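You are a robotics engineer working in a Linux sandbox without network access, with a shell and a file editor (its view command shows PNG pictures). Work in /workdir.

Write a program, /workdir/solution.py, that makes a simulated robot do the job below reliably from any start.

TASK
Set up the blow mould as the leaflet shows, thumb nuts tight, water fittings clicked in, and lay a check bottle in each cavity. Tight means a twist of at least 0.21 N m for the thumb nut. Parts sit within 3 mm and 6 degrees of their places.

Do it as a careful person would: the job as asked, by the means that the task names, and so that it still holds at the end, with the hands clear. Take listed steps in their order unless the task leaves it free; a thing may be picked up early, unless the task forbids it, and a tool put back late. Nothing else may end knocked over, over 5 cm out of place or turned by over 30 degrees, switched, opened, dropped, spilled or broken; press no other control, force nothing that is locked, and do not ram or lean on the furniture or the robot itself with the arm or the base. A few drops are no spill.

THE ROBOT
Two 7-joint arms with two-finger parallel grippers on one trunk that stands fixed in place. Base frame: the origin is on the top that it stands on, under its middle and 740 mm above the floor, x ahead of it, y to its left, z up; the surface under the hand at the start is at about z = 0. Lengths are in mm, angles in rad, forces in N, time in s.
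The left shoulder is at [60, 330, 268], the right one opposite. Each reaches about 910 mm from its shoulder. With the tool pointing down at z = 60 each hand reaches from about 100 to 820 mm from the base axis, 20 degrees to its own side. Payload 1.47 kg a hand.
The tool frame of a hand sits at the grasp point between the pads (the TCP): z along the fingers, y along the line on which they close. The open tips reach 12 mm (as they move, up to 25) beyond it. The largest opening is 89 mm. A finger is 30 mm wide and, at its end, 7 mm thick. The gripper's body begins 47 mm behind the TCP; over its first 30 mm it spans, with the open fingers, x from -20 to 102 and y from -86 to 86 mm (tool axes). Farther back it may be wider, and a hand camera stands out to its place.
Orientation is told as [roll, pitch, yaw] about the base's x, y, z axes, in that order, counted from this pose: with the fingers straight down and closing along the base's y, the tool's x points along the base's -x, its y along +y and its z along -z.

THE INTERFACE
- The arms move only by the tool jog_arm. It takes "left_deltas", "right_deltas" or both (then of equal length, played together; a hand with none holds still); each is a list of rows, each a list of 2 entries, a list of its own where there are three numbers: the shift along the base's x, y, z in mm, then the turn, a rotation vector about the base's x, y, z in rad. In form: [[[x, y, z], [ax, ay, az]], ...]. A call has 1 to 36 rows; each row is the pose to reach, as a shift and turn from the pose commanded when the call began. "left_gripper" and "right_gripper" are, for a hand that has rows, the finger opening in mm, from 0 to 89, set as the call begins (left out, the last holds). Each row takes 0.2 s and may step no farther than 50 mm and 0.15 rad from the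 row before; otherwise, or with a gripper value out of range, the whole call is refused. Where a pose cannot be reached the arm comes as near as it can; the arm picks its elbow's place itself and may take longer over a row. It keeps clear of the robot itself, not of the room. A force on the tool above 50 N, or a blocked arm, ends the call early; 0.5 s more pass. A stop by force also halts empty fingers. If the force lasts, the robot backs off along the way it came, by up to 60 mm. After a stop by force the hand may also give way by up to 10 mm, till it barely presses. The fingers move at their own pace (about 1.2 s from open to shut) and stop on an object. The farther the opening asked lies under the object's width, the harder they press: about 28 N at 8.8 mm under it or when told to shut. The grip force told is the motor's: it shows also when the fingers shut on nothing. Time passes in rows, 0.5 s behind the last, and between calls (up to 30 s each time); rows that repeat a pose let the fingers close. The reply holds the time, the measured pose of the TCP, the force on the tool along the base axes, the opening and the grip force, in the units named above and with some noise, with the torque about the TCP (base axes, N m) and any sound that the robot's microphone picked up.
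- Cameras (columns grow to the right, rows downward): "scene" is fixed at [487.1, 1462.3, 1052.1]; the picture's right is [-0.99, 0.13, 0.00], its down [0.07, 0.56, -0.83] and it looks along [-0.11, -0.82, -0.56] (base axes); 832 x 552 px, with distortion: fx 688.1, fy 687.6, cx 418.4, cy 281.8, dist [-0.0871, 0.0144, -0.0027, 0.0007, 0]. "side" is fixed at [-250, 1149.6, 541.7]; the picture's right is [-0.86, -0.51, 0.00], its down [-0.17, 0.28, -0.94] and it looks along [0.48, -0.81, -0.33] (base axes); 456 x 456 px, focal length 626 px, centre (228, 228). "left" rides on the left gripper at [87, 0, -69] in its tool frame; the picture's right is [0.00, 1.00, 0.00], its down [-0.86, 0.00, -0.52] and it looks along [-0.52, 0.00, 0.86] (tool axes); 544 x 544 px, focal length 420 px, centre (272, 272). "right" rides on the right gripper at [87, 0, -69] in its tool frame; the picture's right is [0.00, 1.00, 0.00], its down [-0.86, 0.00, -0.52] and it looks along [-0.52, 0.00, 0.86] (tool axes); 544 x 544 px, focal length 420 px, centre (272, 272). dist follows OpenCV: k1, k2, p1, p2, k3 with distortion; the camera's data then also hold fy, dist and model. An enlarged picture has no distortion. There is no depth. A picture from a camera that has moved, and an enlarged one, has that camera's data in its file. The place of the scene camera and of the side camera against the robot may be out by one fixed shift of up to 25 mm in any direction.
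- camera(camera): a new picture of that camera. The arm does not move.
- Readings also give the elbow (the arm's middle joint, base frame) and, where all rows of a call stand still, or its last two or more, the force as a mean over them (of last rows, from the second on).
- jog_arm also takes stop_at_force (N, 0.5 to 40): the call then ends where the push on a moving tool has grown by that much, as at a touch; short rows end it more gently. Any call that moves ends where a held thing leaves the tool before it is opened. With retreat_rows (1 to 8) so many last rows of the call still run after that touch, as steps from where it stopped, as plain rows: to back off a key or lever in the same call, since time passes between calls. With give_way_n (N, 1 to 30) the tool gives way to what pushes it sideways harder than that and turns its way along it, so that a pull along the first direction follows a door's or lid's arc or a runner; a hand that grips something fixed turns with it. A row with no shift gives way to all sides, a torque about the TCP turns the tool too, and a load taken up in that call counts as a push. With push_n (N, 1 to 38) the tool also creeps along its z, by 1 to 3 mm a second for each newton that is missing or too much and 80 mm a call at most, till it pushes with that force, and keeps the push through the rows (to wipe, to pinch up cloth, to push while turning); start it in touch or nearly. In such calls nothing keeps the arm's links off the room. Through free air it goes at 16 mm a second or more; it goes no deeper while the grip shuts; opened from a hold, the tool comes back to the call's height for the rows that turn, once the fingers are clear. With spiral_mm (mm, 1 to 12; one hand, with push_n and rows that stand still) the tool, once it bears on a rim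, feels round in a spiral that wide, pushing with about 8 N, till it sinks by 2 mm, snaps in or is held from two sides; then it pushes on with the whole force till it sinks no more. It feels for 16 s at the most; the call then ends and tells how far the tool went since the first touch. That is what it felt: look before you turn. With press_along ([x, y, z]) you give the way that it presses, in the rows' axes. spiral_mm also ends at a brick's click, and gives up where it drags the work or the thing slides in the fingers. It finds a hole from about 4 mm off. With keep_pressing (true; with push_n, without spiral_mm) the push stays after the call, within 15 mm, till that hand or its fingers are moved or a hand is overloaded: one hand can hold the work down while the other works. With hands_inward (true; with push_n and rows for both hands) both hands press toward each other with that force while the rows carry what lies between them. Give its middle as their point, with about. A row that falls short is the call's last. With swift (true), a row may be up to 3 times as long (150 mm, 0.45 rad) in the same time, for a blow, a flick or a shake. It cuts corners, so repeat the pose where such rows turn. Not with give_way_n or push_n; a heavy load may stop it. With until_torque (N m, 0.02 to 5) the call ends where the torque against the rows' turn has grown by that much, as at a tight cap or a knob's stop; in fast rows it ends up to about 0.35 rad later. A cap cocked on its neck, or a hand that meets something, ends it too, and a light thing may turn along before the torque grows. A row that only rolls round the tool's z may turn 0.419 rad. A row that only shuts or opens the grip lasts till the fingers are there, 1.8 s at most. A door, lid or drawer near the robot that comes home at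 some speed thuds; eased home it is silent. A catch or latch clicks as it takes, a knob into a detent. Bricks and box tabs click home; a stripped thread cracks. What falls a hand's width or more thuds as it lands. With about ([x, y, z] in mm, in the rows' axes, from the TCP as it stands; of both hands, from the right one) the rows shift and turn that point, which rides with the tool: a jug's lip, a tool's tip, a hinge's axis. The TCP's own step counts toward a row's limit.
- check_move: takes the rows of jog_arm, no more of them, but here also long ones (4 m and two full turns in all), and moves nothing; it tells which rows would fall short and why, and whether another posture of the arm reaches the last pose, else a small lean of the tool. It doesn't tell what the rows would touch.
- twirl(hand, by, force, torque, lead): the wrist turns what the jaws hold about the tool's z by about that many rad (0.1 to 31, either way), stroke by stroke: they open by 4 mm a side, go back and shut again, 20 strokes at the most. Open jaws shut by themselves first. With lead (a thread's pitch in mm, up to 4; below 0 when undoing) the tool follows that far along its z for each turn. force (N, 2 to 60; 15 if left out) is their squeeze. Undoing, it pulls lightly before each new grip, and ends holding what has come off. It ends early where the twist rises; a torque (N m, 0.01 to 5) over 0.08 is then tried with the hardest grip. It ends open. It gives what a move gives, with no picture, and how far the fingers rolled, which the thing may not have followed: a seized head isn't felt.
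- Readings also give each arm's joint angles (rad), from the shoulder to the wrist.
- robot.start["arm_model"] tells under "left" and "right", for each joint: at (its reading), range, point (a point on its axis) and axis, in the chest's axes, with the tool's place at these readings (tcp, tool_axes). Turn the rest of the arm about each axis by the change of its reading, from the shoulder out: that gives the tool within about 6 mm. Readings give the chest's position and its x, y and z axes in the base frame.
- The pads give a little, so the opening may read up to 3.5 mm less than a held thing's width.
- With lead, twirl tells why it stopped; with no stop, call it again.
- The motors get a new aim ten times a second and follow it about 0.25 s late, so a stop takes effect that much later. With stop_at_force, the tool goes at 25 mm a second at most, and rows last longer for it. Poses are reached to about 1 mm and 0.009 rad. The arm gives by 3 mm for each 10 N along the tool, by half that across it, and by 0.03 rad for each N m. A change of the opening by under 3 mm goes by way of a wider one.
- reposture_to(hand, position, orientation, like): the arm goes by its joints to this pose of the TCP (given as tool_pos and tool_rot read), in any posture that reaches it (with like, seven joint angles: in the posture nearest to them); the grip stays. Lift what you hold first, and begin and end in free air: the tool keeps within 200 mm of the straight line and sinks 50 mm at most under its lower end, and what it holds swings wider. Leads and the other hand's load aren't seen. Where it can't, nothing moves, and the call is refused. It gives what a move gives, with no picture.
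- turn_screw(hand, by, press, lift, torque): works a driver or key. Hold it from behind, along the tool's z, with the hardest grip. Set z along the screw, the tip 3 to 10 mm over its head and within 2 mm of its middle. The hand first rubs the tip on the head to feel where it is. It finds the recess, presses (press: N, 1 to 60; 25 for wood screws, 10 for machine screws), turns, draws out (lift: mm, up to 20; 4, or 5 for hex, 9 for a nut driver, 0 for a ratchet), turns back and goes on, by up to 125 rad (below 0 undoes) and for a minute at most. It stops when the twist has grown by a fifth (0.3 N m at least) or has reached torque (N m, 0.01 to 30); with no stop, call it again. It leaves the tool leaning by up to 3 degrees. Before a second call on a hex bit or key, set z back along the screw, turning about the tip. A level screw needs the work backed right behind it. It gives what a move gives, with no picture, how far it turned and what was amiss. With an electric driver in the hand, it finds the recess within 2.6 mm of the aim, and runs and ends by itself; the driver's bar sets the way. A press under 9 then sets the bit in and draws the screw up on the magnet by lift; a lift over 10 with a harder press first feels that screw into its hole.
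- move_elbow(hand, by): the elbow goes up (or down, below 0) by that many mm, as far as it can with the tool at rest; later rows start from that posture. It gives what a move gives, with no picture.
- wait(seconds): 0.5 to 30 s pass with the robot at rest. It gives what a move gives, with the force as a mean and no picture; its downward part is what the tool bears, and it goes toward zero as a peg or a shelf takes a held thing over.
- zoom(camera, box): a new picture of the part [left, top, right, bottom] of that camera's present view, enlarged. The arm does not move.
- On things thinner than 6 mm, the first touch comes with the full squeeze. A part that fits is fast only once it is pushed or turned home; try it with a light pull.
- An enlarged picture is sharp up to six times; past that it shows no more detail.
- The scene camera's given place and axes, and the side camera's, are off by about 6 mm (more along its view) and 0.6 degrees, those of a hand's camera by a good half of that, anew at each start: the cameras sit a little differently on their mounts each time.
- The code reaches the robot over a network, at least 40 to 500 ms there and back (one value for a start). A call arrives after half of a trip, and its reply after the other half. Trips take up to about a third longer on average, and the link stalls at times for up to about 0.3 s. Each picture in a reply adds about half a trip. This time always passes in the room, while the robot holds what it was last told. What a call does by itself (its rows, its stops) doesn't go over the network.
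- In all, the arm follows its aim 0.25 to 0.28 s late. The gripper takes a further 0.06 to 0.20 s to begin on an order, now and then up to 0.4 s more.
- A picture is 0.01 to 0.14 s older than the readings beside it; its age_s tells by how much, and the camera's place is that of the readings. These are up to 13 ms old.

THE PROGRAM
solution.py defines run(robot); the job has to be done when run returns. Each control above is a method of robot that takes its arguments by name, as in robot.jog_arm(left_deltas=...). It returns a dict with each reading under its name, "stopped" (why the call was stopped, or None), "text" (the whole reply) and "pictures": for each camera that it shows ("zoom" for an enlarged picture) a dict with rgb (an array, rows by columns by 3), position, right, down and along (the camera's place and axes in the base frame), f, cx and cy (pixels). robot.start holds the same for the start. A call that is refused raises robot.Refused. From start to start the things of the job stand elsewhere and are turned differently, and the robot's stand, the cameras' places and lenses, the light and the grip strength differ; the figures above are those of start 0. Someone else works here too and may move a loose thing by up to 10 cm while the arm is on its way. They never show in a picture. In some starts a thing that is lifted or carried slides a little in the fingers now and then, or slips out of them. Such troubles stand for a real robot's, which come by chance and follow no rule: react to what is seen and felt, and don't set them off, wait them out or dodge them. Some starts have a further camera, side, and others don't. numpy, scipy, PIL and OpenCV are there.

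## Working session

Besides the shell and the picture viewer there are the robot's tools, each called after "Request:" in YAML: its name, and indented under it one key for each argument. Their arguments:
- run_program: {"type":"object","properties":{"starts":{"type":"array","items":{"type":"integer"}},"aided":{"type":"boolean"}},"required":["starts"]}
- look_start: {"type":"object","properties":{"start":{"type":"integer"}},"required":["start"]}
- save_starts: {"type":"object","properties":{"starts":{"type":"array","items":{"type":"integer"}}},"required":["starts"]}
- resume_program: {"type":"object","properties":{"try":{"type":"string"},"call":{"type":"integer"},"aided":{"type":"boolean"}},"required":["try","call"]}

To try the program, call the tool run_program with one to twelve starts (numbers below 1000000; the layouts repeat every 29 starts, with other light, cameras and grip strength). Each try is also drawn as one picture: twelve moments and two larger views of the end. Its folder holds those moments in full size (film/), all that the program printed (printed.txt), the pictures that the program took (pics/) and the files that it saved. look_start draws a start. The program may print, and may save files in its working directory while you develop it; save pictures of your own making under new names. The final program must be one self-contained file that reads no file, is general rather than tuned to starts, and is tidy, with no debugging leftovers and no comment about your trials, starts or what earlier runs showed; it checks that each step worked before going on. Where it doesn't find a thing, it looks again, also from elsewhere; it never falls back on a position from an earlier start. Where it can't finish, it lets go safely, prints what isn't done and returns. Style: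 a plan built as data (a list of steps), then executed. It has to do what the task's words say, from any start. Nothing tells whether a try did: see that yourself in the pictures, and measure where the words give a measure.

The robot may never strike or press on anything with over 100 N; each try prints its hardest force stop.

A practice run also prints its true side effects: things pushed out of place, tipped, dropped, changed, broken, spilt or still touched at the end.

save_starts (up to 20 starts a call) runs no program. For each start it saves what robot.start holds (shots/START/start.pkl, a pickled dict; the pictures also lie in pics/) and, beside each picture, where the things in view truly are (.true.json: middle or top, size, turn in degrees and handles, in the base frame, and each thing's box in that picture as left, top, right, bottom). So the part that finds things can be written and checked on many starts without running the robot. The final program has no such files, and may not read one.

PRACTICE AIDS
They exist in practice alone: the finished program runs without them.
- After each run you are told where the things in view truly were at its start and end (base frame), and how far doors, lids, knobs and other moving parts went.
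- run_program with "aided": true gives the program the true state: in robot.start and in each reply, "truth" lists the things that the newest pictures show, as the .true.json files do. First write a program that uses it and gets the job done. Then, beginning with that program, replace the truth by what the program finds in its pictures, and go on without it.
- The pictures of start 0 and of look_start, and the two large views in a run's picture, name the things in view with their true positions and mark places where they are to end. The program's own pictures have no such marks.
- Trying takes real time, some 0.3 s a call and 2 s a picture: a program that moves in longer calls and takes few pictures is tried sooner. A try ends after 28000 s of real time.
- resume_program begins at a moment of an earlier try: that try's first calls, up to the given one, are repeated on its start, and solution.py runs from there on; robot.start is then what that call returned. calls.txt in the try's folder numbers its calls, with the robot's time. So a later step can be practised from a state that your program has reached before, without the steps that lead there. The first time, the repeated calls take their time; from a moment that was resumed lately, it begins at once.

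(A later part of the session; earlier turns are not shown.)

```bash
cd /workdir; awk '/== STEP blue water/,/== STEP guide bush on the blue/' runs/028_start3/verbose.txt | sed -E 's/(right|left)_mean force/mF/' | cut -c1-170 | sed -n '152,260p'
```

```text
   #619 jog_a r [0.2 0.  0. ] 1  -> [ 227.6 -121.9   88.7] F [ 0.6  0.  -0.3] gap 16.9 
   #620 jog_a r [ 0.   0.1 28.5] 6 {'stop_at_force': 15} -> [ 226.9 -122.6  117.4] F [-0.9 -0.1  0. ] gap 16.9 
   #621 repos r    -> [ 225.7 -122.7  118. ] F [ 0.  -0.1  0.2] gap 16.9 
  grasp v122 blue water fitting slide [-0.57 -0.01 -0.54] turn [ -0. -35.  -0.] agree 0.75 true slide [-1.95  1.1   0.6 ] tilt 1
  mould v123 vs own [0.32 0.28 0.  ] vs mean [0.24 0.56 0.  ] yaw -0.6 agree 0.91
   #624 jog_a r [  0.2   0.1 -33.3] 9 {'stop_at_force': 4.0} -> [ 225.1 -122.7   84.6] F [ 0.5 -0.2 -0.6] gap 16.9 
   #625 jog_a r [0.4 0.1 0. ] 1  -> [ 225.6 -123.4   83.5] F [ 0.6  1.3 -0.7] gap 16.9 
   #626 jog_a r [ 0.   0.  -7.5] 6 {'stop_at_force': 4.0} -> [ 225.5 -122.9   82.5] F [-0.8  0.5 -0.3] gap 16.9 stopped in row 3 (right hand): touch
   #627 jog_a r [0. 0. 0.] 2 {'push_n': 9, 'spiral_mm': 3.5, 'press_along': [0, 0, -1]} -> [ 224.3 -122.6   76.1] F [0.9 0.2 0.6] gap 16.9 mF: [-0.14, -0.92, 7.02] | the 
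   #628 jog_a r [0.  0.  1.3] 4  -> [ 224.3 -122.6   76.1] F [ 1.2  1.2 -6.9] gap 16.9 mF: [1.28, 1.88, -5.94]
   #629 jog_a r [0.  0.  1.3] 4  -> [ 224.4 -122.8   78.1] F [-1.5  2.8 -4.3] gap 16.9 mF: [-2.21, 3.2, -4.36]
   #630 jog_a r [ 0.   0.  -2.2] 2 {'stop_at_force': 4.0} -> [ 224.3 -122.6   78.1] F [-0.5 -0.2  0.1] gap 16.9 stopped in row 2 (right hand): touch
   #631 jog_a r [ 0.   0.  -1.5] 4  -> [ 224.4 -122.5   78. ] F [-1.8 -2.9  5.3] gap 16.9 mF: [-1.65, -2.09, 4.95]
   #632 jog_a r [-0.3 -0.4 -1.5] 4  -> [ 224.2 -122.6   78. ] F [-0.9 -1.6  4.8] gap 16.9 mF: [-0.28, -1.23, 4.75]
   #633 jog_a r [-0.1 -0.2 -1.5] 4  -> [ 224.3 -122.6   77.1] F [-1.2 -1.7  8. ] gap 16.9 mF: [-0.48, -2.64, 8.19]
   #634 jog_a r [-0.1 -0.5 -1.5] 4  -> [ 224.  -122.6   76.4] F [-0.3 -2.9 10.3] gap 16.9 mF: [0.69, -2.58, 9.53]
   #635 jog_a r [ 0.1 -0.5 -1.5] 4  -> [ 224.4 -123.1   74.1] F [-1.9 -0.1  8.9] gap 16.9 mF: [-1.06, -0.88, 9.12]
   #636 jog_a r [-0.2 -0.2 -1.5] 4  -> [ 224.1 -122.7   73.4] F [-0.7 -0.3  9.1] gap 16.9 mF: [-1.27, -0.2, 8.89] | heard: snap
   #637 jog_a r [-0.3 -0.  -1.5] 4  -> [ 224.3 -123.    72.9] F [-1.  -0.5  9.9] gap 16.9 mF: [-1.17, -0.83, 10.04]
   #638 jog_a r [0.7 1.7 5.3] 1  -> [ 224.3 -122.7   72.9] F [ 2.1 -2.   0.3] gap 16.9 
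   #639 jog_a r [0.  0.  1.3] 4  -> [ 224.3 -122.8   72.9] F [ 0.1  0.3 -3.4] gap 16.9 mF: [1.18, -0.04, -2.94]
   #640 jog_a r [0.  0.  1.3] 4  -> [ 224.2 -122.7   72.9] F [ 4.7 -1.6 -6.3] gap 16.9 mF: [3.69, -0.68, -5.64]
   #641 jog_a r [-0.1  0.3 -2.6] 1  -> [ 224.2 -122.7   72.9] F [ 0.  -1.3 -1. ] gap 16.9 
   #642 jog_a r [0. 0. 0.] 1 {'right_gripper': 27.0} -> [ 223.6 -121.6   72.7] F [ 0.  -0.2  0.8] gap 26.3 mF: [0.29, -0.81, 0.27]
   #643 jog_a r [-0.5 -0.1 28.2] 6 {'stop_at_force': 15} -> [ 222.7 -122.6  100.2] F [0.  0.2 0.4] gap 26.8 
   #645 repos r    -> [ 262.  -112.9  183.3] F [ 0.  -0.6 -0.9] gap 26.2 
   #646 jog_a r [0. 0. 0.] 1 {'right_gripper': 89.0} -> [ 261.9 -112.8  183. ] F [0.  0.2 0.3] gap 88.8 mF: [-0.03, 0.07, -0.03]
  measure v125 blue water fitting off [-0.13  0.79  0.91] turn 0.043 merit 0.91 true off [-0.54  0.24  0.05] tilt 3
== STEP red water fitting on the red side call 647 real 1880
 move red water fitting [ 236. -418.   26.] left c4.2(1.2 0.9 1.8) tilt 15->15 open 14 tip [-8.  0. 16.] end [ 226. -379.   29.] 5s
   #648 repos r    -> [ 461.9 -443.9  298.6] F [ 0.   1.5 -0.6] gap 88.8 
   #649 repos r    -> [ 118.3 -830.9  409.2] F [0.4 0.9 0.3] gap 88.8 
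   #650 repos l    -> [680.2 224.5 494.5] F [ 0.4  0.  -0.3] gap 89.1 
   #651 repos l    -> [ 235.3 -421.8  115.1] F [0.4 1.1 0.8] gap 89.1 
   #652 jog_a l [0. 0. 0.] 1 {'left_gripper': 31.0} -> [ 236.2 -419.4  116.4] F [ 0.  -0.1  0.1] gap 30.9 mF: [0.03, -0.04, -0.11]
  sight v126 red water fitting shift [ 0.13 -0.67  0.  ] turn 0.000 merit 0.88
   #655 jog_a l [ -0.4  -0.7 -51. ] 11 {'stop_at_force': 4.0} -> [ 235.9 -419.3   64.6] F [ 1.1  0.1 -0.5] gap 30.9 
   #656 jog_a l [ 0.1 -0.3 -0.1] 1  -> [ 235.9 -419.3   64.9] F [0.1 0.  0.1] gap 30.9 
   #657 jog_a l [ -0.   0. -16.] 7 {'stop_at_force': 4.0} -> [ 236.3 -420.2   48.4] F [ 0.4  0.4 -0.9] gap 30.9 
   #658 jog_a l [0. 0. 0.] 1 {'left_gripper': 0.0} -> [ 236.4 -420.3   48.6] F [ 0.7 -0.2 -0.3] gap 17.4 mF: [-0.16, 0.07, 0.0]
   #659 jog_a l [ 0.  0. 67.] 14 {'stop_at_force': 15} -> [ 235.9 -420.3  115.6] F [ 1.   0.  -0.3] gap 17.4 
   #660 repos l    -> [ 225.2 -379.8  116.1] F [ 0.5  0.  -0.8] gap 17.4 
  grasp v127 red water fitting slide [-0.43  0.21 -0.46] turn [0. 6. 0.] agree 0.75 
  mould v128 vs own [-0.27  0.06  0.  ] vs mean [-0.02 -0.22  0.  ] yaw 0.6 agree 0.80
   #663 jog_a l [ -0.8  -1.1 -32.3] 9 {'stop_at_force': 4.0} -> [ 223.9 -381.2   83. ] F [ 0.1 -0.8 -0.2] gap 17.4 
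   #664 jog_a l [0.1 0.3 0.2] 1  -> [ 224.8 -380.5   83.7] F [-0.2  0.   0.1] gap 17.4 
   #665 jog_a l [ 0.   0.  -9.1] 7 {'stop_at_force': 4.0} -> [ 223.7 -380.2   79.1] F [ 0.  -0.2  0.6] gap 18.0 stopped in row 6 (left hand): touch
   #666 jog_a l [0. 0. 0.] 2 {'push_n': 9, 'spiral_mm': 3.5, 'press_along': [0, 0, -1]} -> [ 224.  -380.4   69.9] F [-0.5  0.5  0.9] gap 18.0 mF: [-1.23, 1.04, 7.06] | th
   #667 jog_a l [0.  0.  1.3] 4  -> [ 224.  -380.3   69.9] F [-0.4 -0.9 -4.1] gap 18.0 mF: [0.42, -1.3, -3.86]
   #668 jog_a l [0.  0.  1.3] 4  -> [ 224.  -380.3   69.9] F [ 0.7  0.5 -7.3] gap 18.0 mF: [0.86, -1.08, -7.15]
   #669 jog_a l [0.  0.  1.3] 4  -> [ 224.  -380.6   70.5] F [ 1.7 -0.2 -9.5] gap 18.0 mF: [0.72, -0.27, -9.36]
   #670 jog_a l [0.  0.  1.3] 4  -> [ 224.2 -380.5   73. ] F [ 1.1  0.1 -9. ] gap 18.0 mF: [1.02, 0.3, -8.95]
   #671 jog_a l [0.  0.  1.6] 2 {'stop_at_force': 4.0} -> [ 223.9 -382.2   80.4] F [-0.6  0.1  3.4] gap 18.0 heard: pop | stopped in row 2 (left hand): touch
   #672 jog_a l [ 0.   0.  35.1] 5  -> [ 224.4 -381.4  111.2] F [ 0.3  0.4 -0.4] gap 18.0 
  grasp v129 red water fitting slide [-0.07 -0.22 -0.07] turn [ -0. -26.  -0.] agree 0.73 
  mould v130 vs own [-0.06  0.32  0.  ] vs mean [0.18 0.04 0.  ] yaw 1.5 agree 0.82
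   #675 jog_a l [  0.2   0.6 -32.2] 9 {'stop_at_force': 4.0} -> [ 224.1 -379.6   79.5] F [-0.4 -0.5  0.2] gap 18.0 
   #676 jog_a l [ 0.2 -0.2  2.3] 1  -> [ 224.7 -380.4   81.4] F [ 0.1 -0.3  0. ] gap 18.0 
   #677 jog_a l [ 0.   0.  -6.8] 5 {'stop_at_force': 4.0} -> [ 224.5 -379.9   79. ] F [0.1 0.1 0.2] gap 17.4 stopped in row 3 (left hand): touch
   #678 jog_a l [0. 0. 0.] 2 {'push_n': 9, 'spiral_mm': 3.5, 'press_along': [0, 0, -1]} -> [ 224.9 -379.2   70. ] F [ 0.2  1.1 -0.8] gap 17.4 mF: [-0.97, 0.81, 7.24] | th
   #679 jog_a l [0.  0.  1.3] 4  -> [ 224.8 -379.2   70. ] F [ 0.7 -0.8 -4.3] gap 17.4 mF: [0.77, -1.49, -3.64]
   #680 jog_a l [0.  0.  1.3] 4  -> [ 224.8 -379.2   70. ] F [ 1.1 -1.2 -8.1] gap 17.4 mF: [0.85, -0.94, -7.23]
   #681 jog_a l [0.  0.  1.3] 4  -> [ 224.6 -379.2   71.7] F [ 0.9  0.6 -9.1] gap 17.4 mF: [1.0, -0.1, -9.23]
   #682 jog_a l [0.  0.  1.3] 4  -> [ 224.6 -379.1   72.7] F [ 1.1  0.6 -9.9] gap 17.4 mF: [1.2, 0.69, -9.45]
   #683 jog_a l [0.  0.  1.9] 2 {'stop_at_force': 4.0} -> [ 224.7 -379.2   78.7] F [-0.4  0.8  0.3] gap 17.4 heard: pop | stopped in row 2 (left hand): touch
   #684 jog_a l [ 0.   0.  36.8] 5  -> [ 224.  -379.2  113.3] F [ 0.5  1.2 -0.5] gap 17.4 
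  grasp v131 red water fitting slide [-0.   -0.02 -0.  ] turn [ -0. -20.  -0.] agree 0.73 
  mould v132 vs own [-0.13  0.14  0.  ] vs mean [ 0.12 -0.14  0.  ] yaw 1.2 agree 0.81
   #687 jog_a l [ -0.1  -0.6 -32.2] 9 {'stop_at_force': 4.0} -> [ 224.1 -378.8   81.4] F [-0.6 -0.1  0.5] gap 17.4 
   #688 jog_a l [ 0.2 -0.6  1.1] 1  -> [ 224.1 -380.6   83.1] F [-0.4 -1.2 -0.6] gap 17.4 
   #689 jog_a l [ 0.   0.  -8.5] 6 {'stop_at_force': 4.0} -> [ 224.2 -379.8   79.2] F [ 0.2 -0.4 -1.1] gap 17.4 stopped in row 5 (left hand): touch
   #690 jog_a l [0. 0. 0.] 2 {'push_n': 9, 'spiral_mm': 3.5, 'press_along': [0, 0, -1]} -> [ 223.9 -378.9   70.7] F [-0.2 -0.6 -0.2] gap 17.4 mF: [0.09, 1.37, 7.07] | the
   #691 jog_a l [0.  0.  1.3] 4  -> [ 223.9 -378.9   70.7] F [-0.1  0.2 -2. ] gap 17.4 mF: [0.53, -0.87, -2.05]
   #692 jog_a l [0.  0.  1.3] 4  -> [ 223.9 -379.    70.7] F [ 0.9 -0.7 -5.1] gap 17.4 mF: [0.67, -0.75, -4.33]
   #693 jog_a l [0.  0.  1.3] 4  -> [ 223.9 -379.    71.2] F [ 1.   0.6 -8.3] gap 17.4 mF: [0.91, -1.54, -9.19]
   #694 jog_a l [0.  0.  1.3] 4  -> [ 224.  -378.7   72.6] F [-0.3 -1.9 -9.1] gap 17.4 mF: [0.06, -1.33, -8.96]
   #695 jog_a l [0. 0. 2.] 2 {'stop_at_force': 4.0} -> [ 225.1 -380.6   80.5] F [-0.8  0.9  3.2] gap 17.4 heard: pop | stopped in row 2 (left hand): touch
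   #696 jog_a l [ 0.  0. 35.] 5  -> [ 224.7 -378.7  111.8] F [ 0.5  0.4 -1.5] gap 17.4 
red water fitting on the red side: the red water fitting does not go in.
   #697 jog_a l [-0.   0.   3.6] 1 {'stop_at_force': 15} -> [ 224.9 -378.7  114.7] F [ 0.6 -0.3 -1.1] gap 17.4 
   #698 repos l    -> [ 235.9 -419.8  115.1] F [ 0.6  0.9 -0.7] gap 17.4 
   #699 jog_a l [  0.   0. -58.] 12 {'stop_at_force': 2.5} -> [ 235.2 -419.3   56.8] F [-0.1  0.9 -0.3] gap 17.4 
   #700 jog_a l [ 0.5 -0.4  0.3] 1  -> [ 236.  -419.6   57.8] F [-0.6 -0.6  0.2] gap 17.4 
   #701 jog_a l [  0.   0. -10.] 4 {'stop_at_force': 2.5} -> [ 237.3 -419.8   48.4] F [-0.8 -0.2  1.3] gap 17.4 
   #702 jog_a l [0. 0. 0.] 1 {'left_gripper': 31.0} -> [ 237.2 -419.8   47.5] F [-0.5 -0.6  0.6] gap 30.7 mF: [-0.25, -0.03, 0.25]
   #703 jog_a l [-0.  -0.  55.7] 12 {'stop_at_force': 15} -> [ 237. -420.  104.] F [-0.2  0.4 -0.2] gap 30.7 
   #704 repos l    -> [683.1 238.5 493.8] F [ 1.1 -0.3  0.1] gap 30.7 
   #705 repos l    -> [114.6 831.8 408.3] F [-0.4  0.3  0.7] gap 30.7 
   #706 repos r    -> [ 209.9 -639.3  325.3] F [ 0.5 -0.3 -0.5] gap 88.8 
   #707 repos r    -> [ 182.1 -474.2  229.8] F [0.1 1.3 0.9] gap 88.8 
   #709 repos r    -> [ 314.3 -438.4  230.8] F [-0.9 -0.2  0. ] gap 88.8 
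  identify#24 ['red'] [ 238. -418.   26.] -> red water fitting [ 237.6 -418.    26. ] tilt 0 merit 0.91 0.4s
 move red water fitting [ 238. -418.   26.] left c4.2(1.2 0.9 1.8) tilt 15->15 open 14 tip [-8.  0. 16.] end [ 226. -379.   29.] 4s
   #711 repos r    -> [ 307.2 -645.9  315.8] F [ 0.  -0.3 -0.6] gap 88.8 
   #712 repos r    -> [ 118.1 -831.2  409.3] F [0.2 0.5 0.7] gap 88.8 
   #713 repos l    -> [678.1 223.8 501.4] F [-0.2  0.  -0.3] gap 30.7 
   #714 repos l    -> [ 238.8 -418.1  115.4] F [ 0.8 -0.2  0.4] gap 30.7 
   #715 jog_a l [0. 0. 0.] 1 {'left_gripper': 31.0} -> [ 237.8 -419.   115.9] F [0.1 0.2 0.4] gap 30.7 mF: [0.18, -0.06, 0.08]
  sight v135 red water fitting shift [ 0.28 -0.59  0.  ] turn 0.000 merit 0.89
   #718 jog_a l [ -0.2  -0.6 -51. ] 11 {'stop_at_force': 4.0} -> [ 237.7 -420.1   64.5] F [ 0.2 -0.6  0.7] gap 30.7 
   #719 jog_a l [  0.   0. -16.] 7 {'stop_at_force': 4.0} -> [ 237.9 -420.1   48.6] F [ 0.1 -0.1  0.6] gap 30.7 
   #720 jog_a l [0. 0. 0.] 1 {'left_gripper': 0.0} -> [ 237.8 -420.1   48.6] F [-0.9  0.5  0.3] gap 17.8 mF: [-0.13, 0.17, 0.02]
   #721 jog_a l [-0.  0. 67.] 14 {'stop_at_force': 15} -> [ 237.4 -420.1  115.2] F [-0.2 -0.5 -0.4] gap 17.8 
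   #722 repos l    -> [ 224.6 -379.8  115.6] F [0.5 0.  0.2] gap 17.8 
  grasp v136 red water fitting slide [-0.34  0.06 -0.37] turn [-0. -5. -0.] agree 0.72 
  mould v137 vs own [0.02 0.25 0.  ] vs mean [ 0.27 -0.03  0.  ] yaw 0.9 agree 0.81
   #725 jog_a l [ -0.4  -0.3 -32.2] 9 {'stop_at_force': 4.0} -> [ 224.5 -379.7   83. ] F [-1.   0.2 -0.6] gap 17.8 
   #726 jog_a l [ 0.   0.  -8.4] 6 {'stop_at_force': 4.0} -> [ 224.1 -379.6   78.2] F [ 0.2 -0.1 -0.2] gap 17.8 stopped in row 6 (left hand): touch
   #727 jog_a l [0. 0. 0.] 2 {'push_n': 9, 'spiral_mm': 3.5, 'press_along': [0, 0, -1]} -> [ 223.6 -377.6   73.2] F [-0.2  0.8 -0.8] gap 17.8 mF: [-0.7, 0.83, 6.79] | the
```

```bash
cd /workdir; awk '/== STEP thumb nut on the far/,/== STEP blue/' runs/028_start14/verbose.txt | sed -E 's/(right|left)_mean force: \[[^]]*\]//' | cut -c1-190 | grep -v "repos\|89.0}" | head -120
```

```text
== STEP thumb nut on the far stud call 401 real 954
thumb nut on the far stud: no hand gets hold of the thumb nut.
  identify#25 ['nut'] [ 152. -301.    7.] -> thumb nut [ 152.5 -300.7    7.4] tilt 179 merit 0.88 1.2s
  identify#26 ['nut'] [ 152. -301.    7.] -> thumb nut [ 152.5 -300.7    7.4] tilt 179 merit 0.85 1.7s
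thumb nut on the far stud: no hand gets hold of the thumb nut.
  identify#27 ['nut'] [ 152. -301.    7.] -> thumb nut [ 152.6 -300.6    7.6] tilt 179 merit 0.88 1.2s
  identify#28 ['nut'] [ 152. -301.    7.] -> thumb nut [ 152.5 -300.6    7.4] tilt 179 merit 0.88 1.7s
thumb nut on the far stud: no hand gets hold of the thumb nut.
  identify#29 ['nut'] [ 153. -301.    7.] -> thumb nut [ 152.5 -300.6    7.2] tilt 179 merit 0.87 1.1s
  identify#30 ['nut'] [ 153. -301.    7.] -> thumb nut [ 152.4 -300.6    7.1] tilt 179 merit 0.85 1.6s
thumb nut on the far stud: no hand gets hold of the thumb nut.
  identify#31 ['nut'] [ 152. -301.    7.] -> thumb nut [ 152.3 -300.7    7.1] tilt 179 merit 0.87 1.1s
  identify#32 ['nut'] [ 152. -301.    7.] -> thumb nut [ 152.2 -300.7    7. ] tilt 180 merit 0.86 1.7s
thumb nut on the far stud: no hand gets hold of the thumb nut.
  identify#33 ['nut'] [ 152. -301.    7.] -> thumb nut [ 152.5 -300.6    7.2] tilt 179 merit 0.87 1.2s
  identify#34 ['nut'] [ 152. -301.    7.] -> thumb nut [ 152.4 -300.6    7.1] tilt 179 merit 0.86 1.8s
thumb nut on the far stud: no hand gets hold of the thumb nut.
  identify#35 ['nut'] [ 152. -301.    7.] -> thumb nut [ 152.6 -300.7    7.3] tilt 178 merit 0.84 1.1s
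  identify#36 ['nut'] [ 152. -301.    7.] -> thumb nut [ 152.5 -300.7    7.4] tilt 179 merit 0.82 1.6s
 move thumb nut [ 153. -301.    7.] left c9.0(2.7 3.0 3.0) tilt 59->60 open 6 tip [ 9.  0. -0.] end [440. 218.  14.] 2s
   #448 jog_a l [0. 0. 0.] 1 {'left_gripper': 33.4} -> [ 219.3 -282.6  102.6] F [-0.4 -0.1  0.5] gap 33.8 
  sight v122 thumb nut shift [ 0.03 -0.62  0.  ] turn 0.000 merit 0.88
   #451 jog_a l [-45.7 -12.3 -62.2] 16 {'stop_at_force': 4.0} -> [ 172.3 -294.6   40.3] F [ 0.7  0.1 -0.7] gap 33.8 
   #452 jog_a l [ 0.7 -0.2 -0.1] 1  -> [ 173.2 -295.    40.5] F [-0.2  0.8 -0.3] gap 33.8 
   #453 jog_a l [ -9.4  -2.5 -12.7] 7 {'stop_at_force': 4.0} -> [ 164.4 -297.6   27.4] F [-0.6 -0.3  0.4] gap 33.8 
   #454 jog_a l [0. 0. 0.] 1 {'left_gripper': 0.0} -> [ 164.5 -297.6   27.4] F [0.1 0.2 0.1] gap 26.1 
   #455 jog_a l [54.5 14.5 74.9] 19 {'stop_at_force': 15} -> [ 219.3 -282.5  102.3] F [ 0.5 -0.8 -0.7] gap 26.1 
thumb nut on the far stud: the thumb nut slipped out of the fingers.
  identify#37 ['nut'] [439. 219.  16.] -> None 0.8s
  identify#38 ['nut'] [439. 219.  16.] -> None 1.1s
  identify#39 ['nut'] [448. 192.  15.] -> thumb nut [447.8 191.2   7. ] tilt 0 merit 0.83 0.2s
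 move thumb nut [448. 191.   7.] left c2.1(1.8 0.1 0.2) tilt 0->0 open 14 tip [0. 0. 5.] end [374. -50.  48.] 0s
   #477 jog_a l [0. 0. 0.] 1 {'left_gripper': 41.4} -> [447.7 190.9 105.1] F [ 0.3 -0.5  0.2] gap 40.8 
  sight v130 thumb nut shift [-0.35 -0.27  0.  ] turn 0.000 merit 0.83
   #480 jog_a l [ -0.6  -1.1 -59. ] 12 {'stop_at_force': 4.0} -> [447.6 190.3  45.9] F [-0.2 -0.3  0.1] gap 40.8 
   #481 jog_a l [  0.   0. -16.] 7 {'stop_at_force': 4.0} -> [446.7 189.9  29.9] F [ 0.3  0.2 -0.1] gap 40.8 
   #482 jog_a l [0. 0. 0.] 1 {'left_gripper': 0.0} -> [446.7 190.   30. ] F [0.2 0.6 0.9] gap 27.5 
   #483 jog_a l [ 0. -0. 75.] 16 {'stop_at_force': 15} -> [448.2 190.1 105. ] F [ 0.1  0.1 -0.6] gap 27.5 
  grasp v131 thumb nut slide [-1.    0.05 -0.93] turn [ 0.  9. -0.] agree 0.56 true slide [ 79.11 504.74  74.83] tilt 0
  mould v132 vs own [-0.11 -0.15 -0.  ] vs mean [-0.32 -0.65 -0.  ] yaw -0.1 agree 0.89
   #487 jog_a l [ -0.1  -1.7 -14.5] 4 {'stop_at_force': 3} -> [375.2 -51.8  90.1] F [ 0.5 -0.6 -0.6] gap 27.5 
   #488 jog_a l [-0.7 -0.1  0.1] 1  -> [373.8 -52.   89.9] F [ 0.4 -1.1  0.3] gap 27.5 
   #489 jog_a l [ 0.  0. -6.] 5 {'stop_at_force': 3} -> [374.7 -52.3  87.8] F [-0.2  0.6  1. ] gap 26.1 stopped in row 5 (left hand): touch
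   #490 jog_a l [0. 0. 0.] 2 {'push_n': 9, 'spiral_mm': 3.5, 'press_along': [0, 0, -1]} -> [373.6 -50.2  85.1] F [ 0.1 -0.8 -0.5] gap 26.1  | the left tool went since the first touch: [-0.9,
   #491 jog_a l [0.  0.  1.3] 4  -> [373.6 -50.2  85.1] F [ 1.1 -0.5 -2.1] gap 26.1 
   #492 jog_a l [0.  0.  1.3] 4  -> [373.6 -50.4  86.7] F [ 0.   0.2 -0.9] gap 26.1 
   #493 jog_a l [0.  0.  1.3] 4  -> [373.8 -50.3  88.6] F [-0.1 -0.6  0.6] gap 26.1 
   #494 jog_a l [ 0.   0.  -4.7] 4 {'stop_at_force': 3} -> [373.8 -50.5  85.1] F [-1.1  0.5  2.3] gap 26.1 
   #495 jog_a l [ 0.   0.  -0.8] 4  -> [373.8 -50.5  85.1] F [-0.4  0.1  2.4] gap 26.1 
   #496 jog_a l [ 0.   0.  -0.8] 4  -> [373.8 -50.5  85.1] F [-1.7  1.   5.6] gap 26.1 
   #497 jog_a l [-1.1  1.2  0. ] 19  -> [372.1 -50.2  84.6] F [-0.7 -1.5  1.3] gap 26.1 
   #498 jog_a l [-0.6 -1.1  2.3] 1  -> [372.1 -50.2  84.6] F [-0.1 -1.2  0.1] gap 26.1 
   #499 jog_a l [0.  0.  1.3] 4  -> [372.1 -50.2  84.6] F [-0.2  2.1 -5.5] gap 26.1 
   #500 jog_a l [ 0.   0.  -1.3] 1  -> [372.1 -50.2  84.6] F [-0.1  1.6 -3.5] gap 26.1 
   #501 jog_a l [0. 0. 0.] 1 {'left_gripper': 35.1} -> [372.  -50.4  85.3] F [0.  0.6 0.2] gap 35.5 
   #502 jog_a l [ 1.9 -0.7  0.7] 2 {'stop_at_force': 5} -> [373.7 -50.4  85. ] F [-0.5  0.2  0.2] gap 35.5 
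   #503 twirl l   {'by': 20, 'lead': 1.25, 'torque': 0.32} -> [373.  -50.2  82.4] F [-0.8  0.4 -0.4] gap 40.6  | fingers rolled: 16.93 | strokes: 6
   #504 twirl l   {'by': 20, 'lead': 1.25, 'torque': 0.32} -> [372.9 -50.2  79.2] F [ 0.1  0.4 -0.1] gap 39.2  | fingers rolled: 15.708 | strokes: 6
   #505 twirl l   {'by': 20, 'lead': 1.25, 'torque': 0.32} -> [372.9 -50.2  78.6] F [-0.1  0.5 -0.1] gap 39.5  | fingers rolled: 3.176 | strokes: 4 | stopped: the twist at the wrist rose to 
   #506 jog_a l [0. 0. 0.] 1 {'left_gripper': 37.4} -> [372.9 -50.2  78.5] F [-0.7  0.7  0.1] gap 36.9 
   #507 jog_a l [-0.1 -0.  20.9] 5 {'stop_at_force': 15} -> [372.9 -50.2  99.2] F [-0.4 -0.5  0.2] gap 36.9 
  measure v134 thumb nut off [-0.31 -0.02 -0.36] turn 0.025 merit 0.81 true off [-181.01 -476.15  -48.1 ] tilt 0
== STEP thumb nut on the near stud call 511 real 1632
 move thumb nut [ 194. -527.    7.] right c3.3(1.8 0.9 0.2) tilt 0->0 open 14 tip [0. 0. 5.] end [238. -50.  48.] 1s
   #516 jog_a r [0. 0. 0.] 1 {'right_gripper': 41.4} -> [ 194.  -527.2  105. ] F [ 0.1 -0.3 -1.2] gap 40.9 
  sight v135 thumb nut shift [0.54 0.43 0.  ] turn 0.000 merit 0.86
   #519 jog_a r [  0.6   0.4 -59. ] 12 {'stop_at_force': 4.0} -> [ 194.1 -526.2   45.6] F [-1.   0.  -0.2] gap 40.9 
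   #520 jog_a r [ 0.4 -0.3  0.1] 1  -> [ 195.2 -526.9   45.7] F [0.2 0.6 0.4] gap 40.9 
   #521 jog_a r [  0.   0. -16.] 7 {'stop_at_force': 4.0} -> [ 195.2 -527.1   29.2] F [ 0.3 -0.1 -0.2] gap 40.9 
   #522 jog_a r [0. 0. 0.] 1 {'right_gripper': 0.0} -> [ 195.2 -527.2   29.3] F [-0.2  0.7  0.9] gap 27.7 
   #523 jog_a r [-0.  0. 75.] 16 {'stop_at_force': 15} -> [ 195.6 -526.7  105.7] F [0.4 0.6 0.8] gap 27.7 
  grasp v136 thumb nut slide [-0.28 -0.01 -0.27] turn [ 0.  7. -0.] agree 0.84 true slide [-0.13  0.65  0.16] tilt 0
  mould v137 vs own [-0.22  0.48 -0.  ] vs mean [-0.02  1.   -0.  ] yaw 1.1 agree 0.83
   #528 jog_a r [  0.3   0.7 -14.6] 4 {'stop_at_force': 3} -> [238.1 -50.3  90.1] F [ 0.6  0.3 -0.7] gap 27.7 
   #529 jog_a r [0.1 0.4 0.1] 1  -> [238.2 -50.1  90.5] F [-0.7 -0.1  0.8] gap 27.7 
   #530 jog_a r [ 0.   0.  -6.7] 5 {'stop_at_force': 3} -> [239.6 -49.1  87.3] F [-1.  -0.6  0.7] gap 27.7 stopped in row 5 (right hand): touch
   #531 jog_a r [0. 0. 0.] 2 {'push_n': 9, 'spiral_mm': 3.5, 'press_along': [0, 0, -1]} -> [236.1 -48.8  83. ] F [-1.   0.7 -0.1] gap 26.1  | the right tool went since the first touch: [-3.3
   #532 jog_a r [0.  0.  1.3] 4  -> [236.1 -48.8  83. ] F [ 0.3  0.5 -2. ] gap 26.1 
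   #533 jog_a r [0.  0.  1.3] 4  -> [236.  -48.4  84.9] F [ 0.3 -2.3 -1. ] gap 26.1 
   #534 jog_a r [ 0.   0.  -1.1] 1 {'stop_at_force': 3} -> [236.  -48.5  84.9] F [-1.2 -1.1 -0.6] gap 26.1 
   #535 jog_a r [-0.3  0.5  0. ] 12  -> [235.4 -50.3  83.7] F [ 2.3 -5.5 -0.8] gap 26.1 
   #536 jog_a r [ 0.   0.  -0.8] 4  -> [235.5 -50.3  83.2] F [ 1.4 -5.4  0.5] gap 26.1 
   #537 jog_a r [ 0.   0.  -0.8] 4  -> [235.8 -50.2  83.1] F [-0.4 -5.2  2.8] gap 26.1 
   #538 jog_a r [ 0.   0.  -0.8] 4  -> [235.7 -50.2  83. ] F [ 0.2 -6.9  4.7] gap 26.1 
   #539 jog_a r [ 1.3 -5.1  0. ] 19  -> [237.6 -48.8  82.6] F [-1.6  8.4 -4.5] gap 26.1 
   #540 jog_a r [0.6 4.2 1.2] 1  -> [237.5 -48.8  82.6] F [-0.1 -0.5 -2.7] gap 26.1 
   #541 jog_a r [0.  0.  1.3] 4  -> [237.5 -48.8  82.6] F [-0.3  3.4 -7. ] gap 25.5 
   #542 jog_a r [-0.1  0.  -1.3] 1  -> [237.6 -48.8  82.6] F [ 0.7  4.3 -7.1] gap 25.5 
   #543 jog_a r [0. 0. 0.] 1 {'right_gripper': 34.5} -> [237.6 -48.7  82.6] F [ 0.   0.3 -1.1] gap 34.2 
   #544 jog_a r [ 0.7 -1.1  0.8] 1 {'stop_at_force': 5} -> [238.4 -50.5  83.4] F [ 0.3 -0.2 -0.1] gap 34.2 
   #545 twirl r   {'by': 20, 'lead': 1.25, 'torque': 0.32} -> [236.8 -50.4  80.3] F [ 0.3 -0.2 -0.4] gap 40.5  | fingers rolled: 15.708 | strokes: 6
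   #546 twirl r   {'by': 20, 'lead': 1.25, 'torque': 0.32} -> [237.3 -50.3  76.3] F [-0.5  0.1  0. ] gap 39.0  | fingers rolled: 16.406 | strokes: 6
   #547 twirl r   {'by': 20, 'lead': 1.25, 'torque': 0.32} -> [237.  -50.2  75.7] F [-0.5  0.5 -0.5] gap 39.6  | fingers rolled: 3.857 | strokes: 4 | stopped: the twist at the wrist rose to 
   #548 jog_a r [0. 0. 0.] 1 {'right_gripper': 37.4} -> [236.9 -50.2  75.6] F [0.  0.2 0.1] gap 37.1 
   #549 jog_a r [ 0.2 -0.2 23.9] 5 {'stop_at_force': 15} -> [237.3 -49.9  99.2] F [ 0.2  0.2 -0.4] gap 37.1 
  measure v139 thumb nut off [-0.13  0.15  0.47] turn 0.003 merit 0.93 true off [-1.22 -0.11 -0.1 ] tilt 0
== STEP blue water fitting on the blue side call 553 real 1923
```

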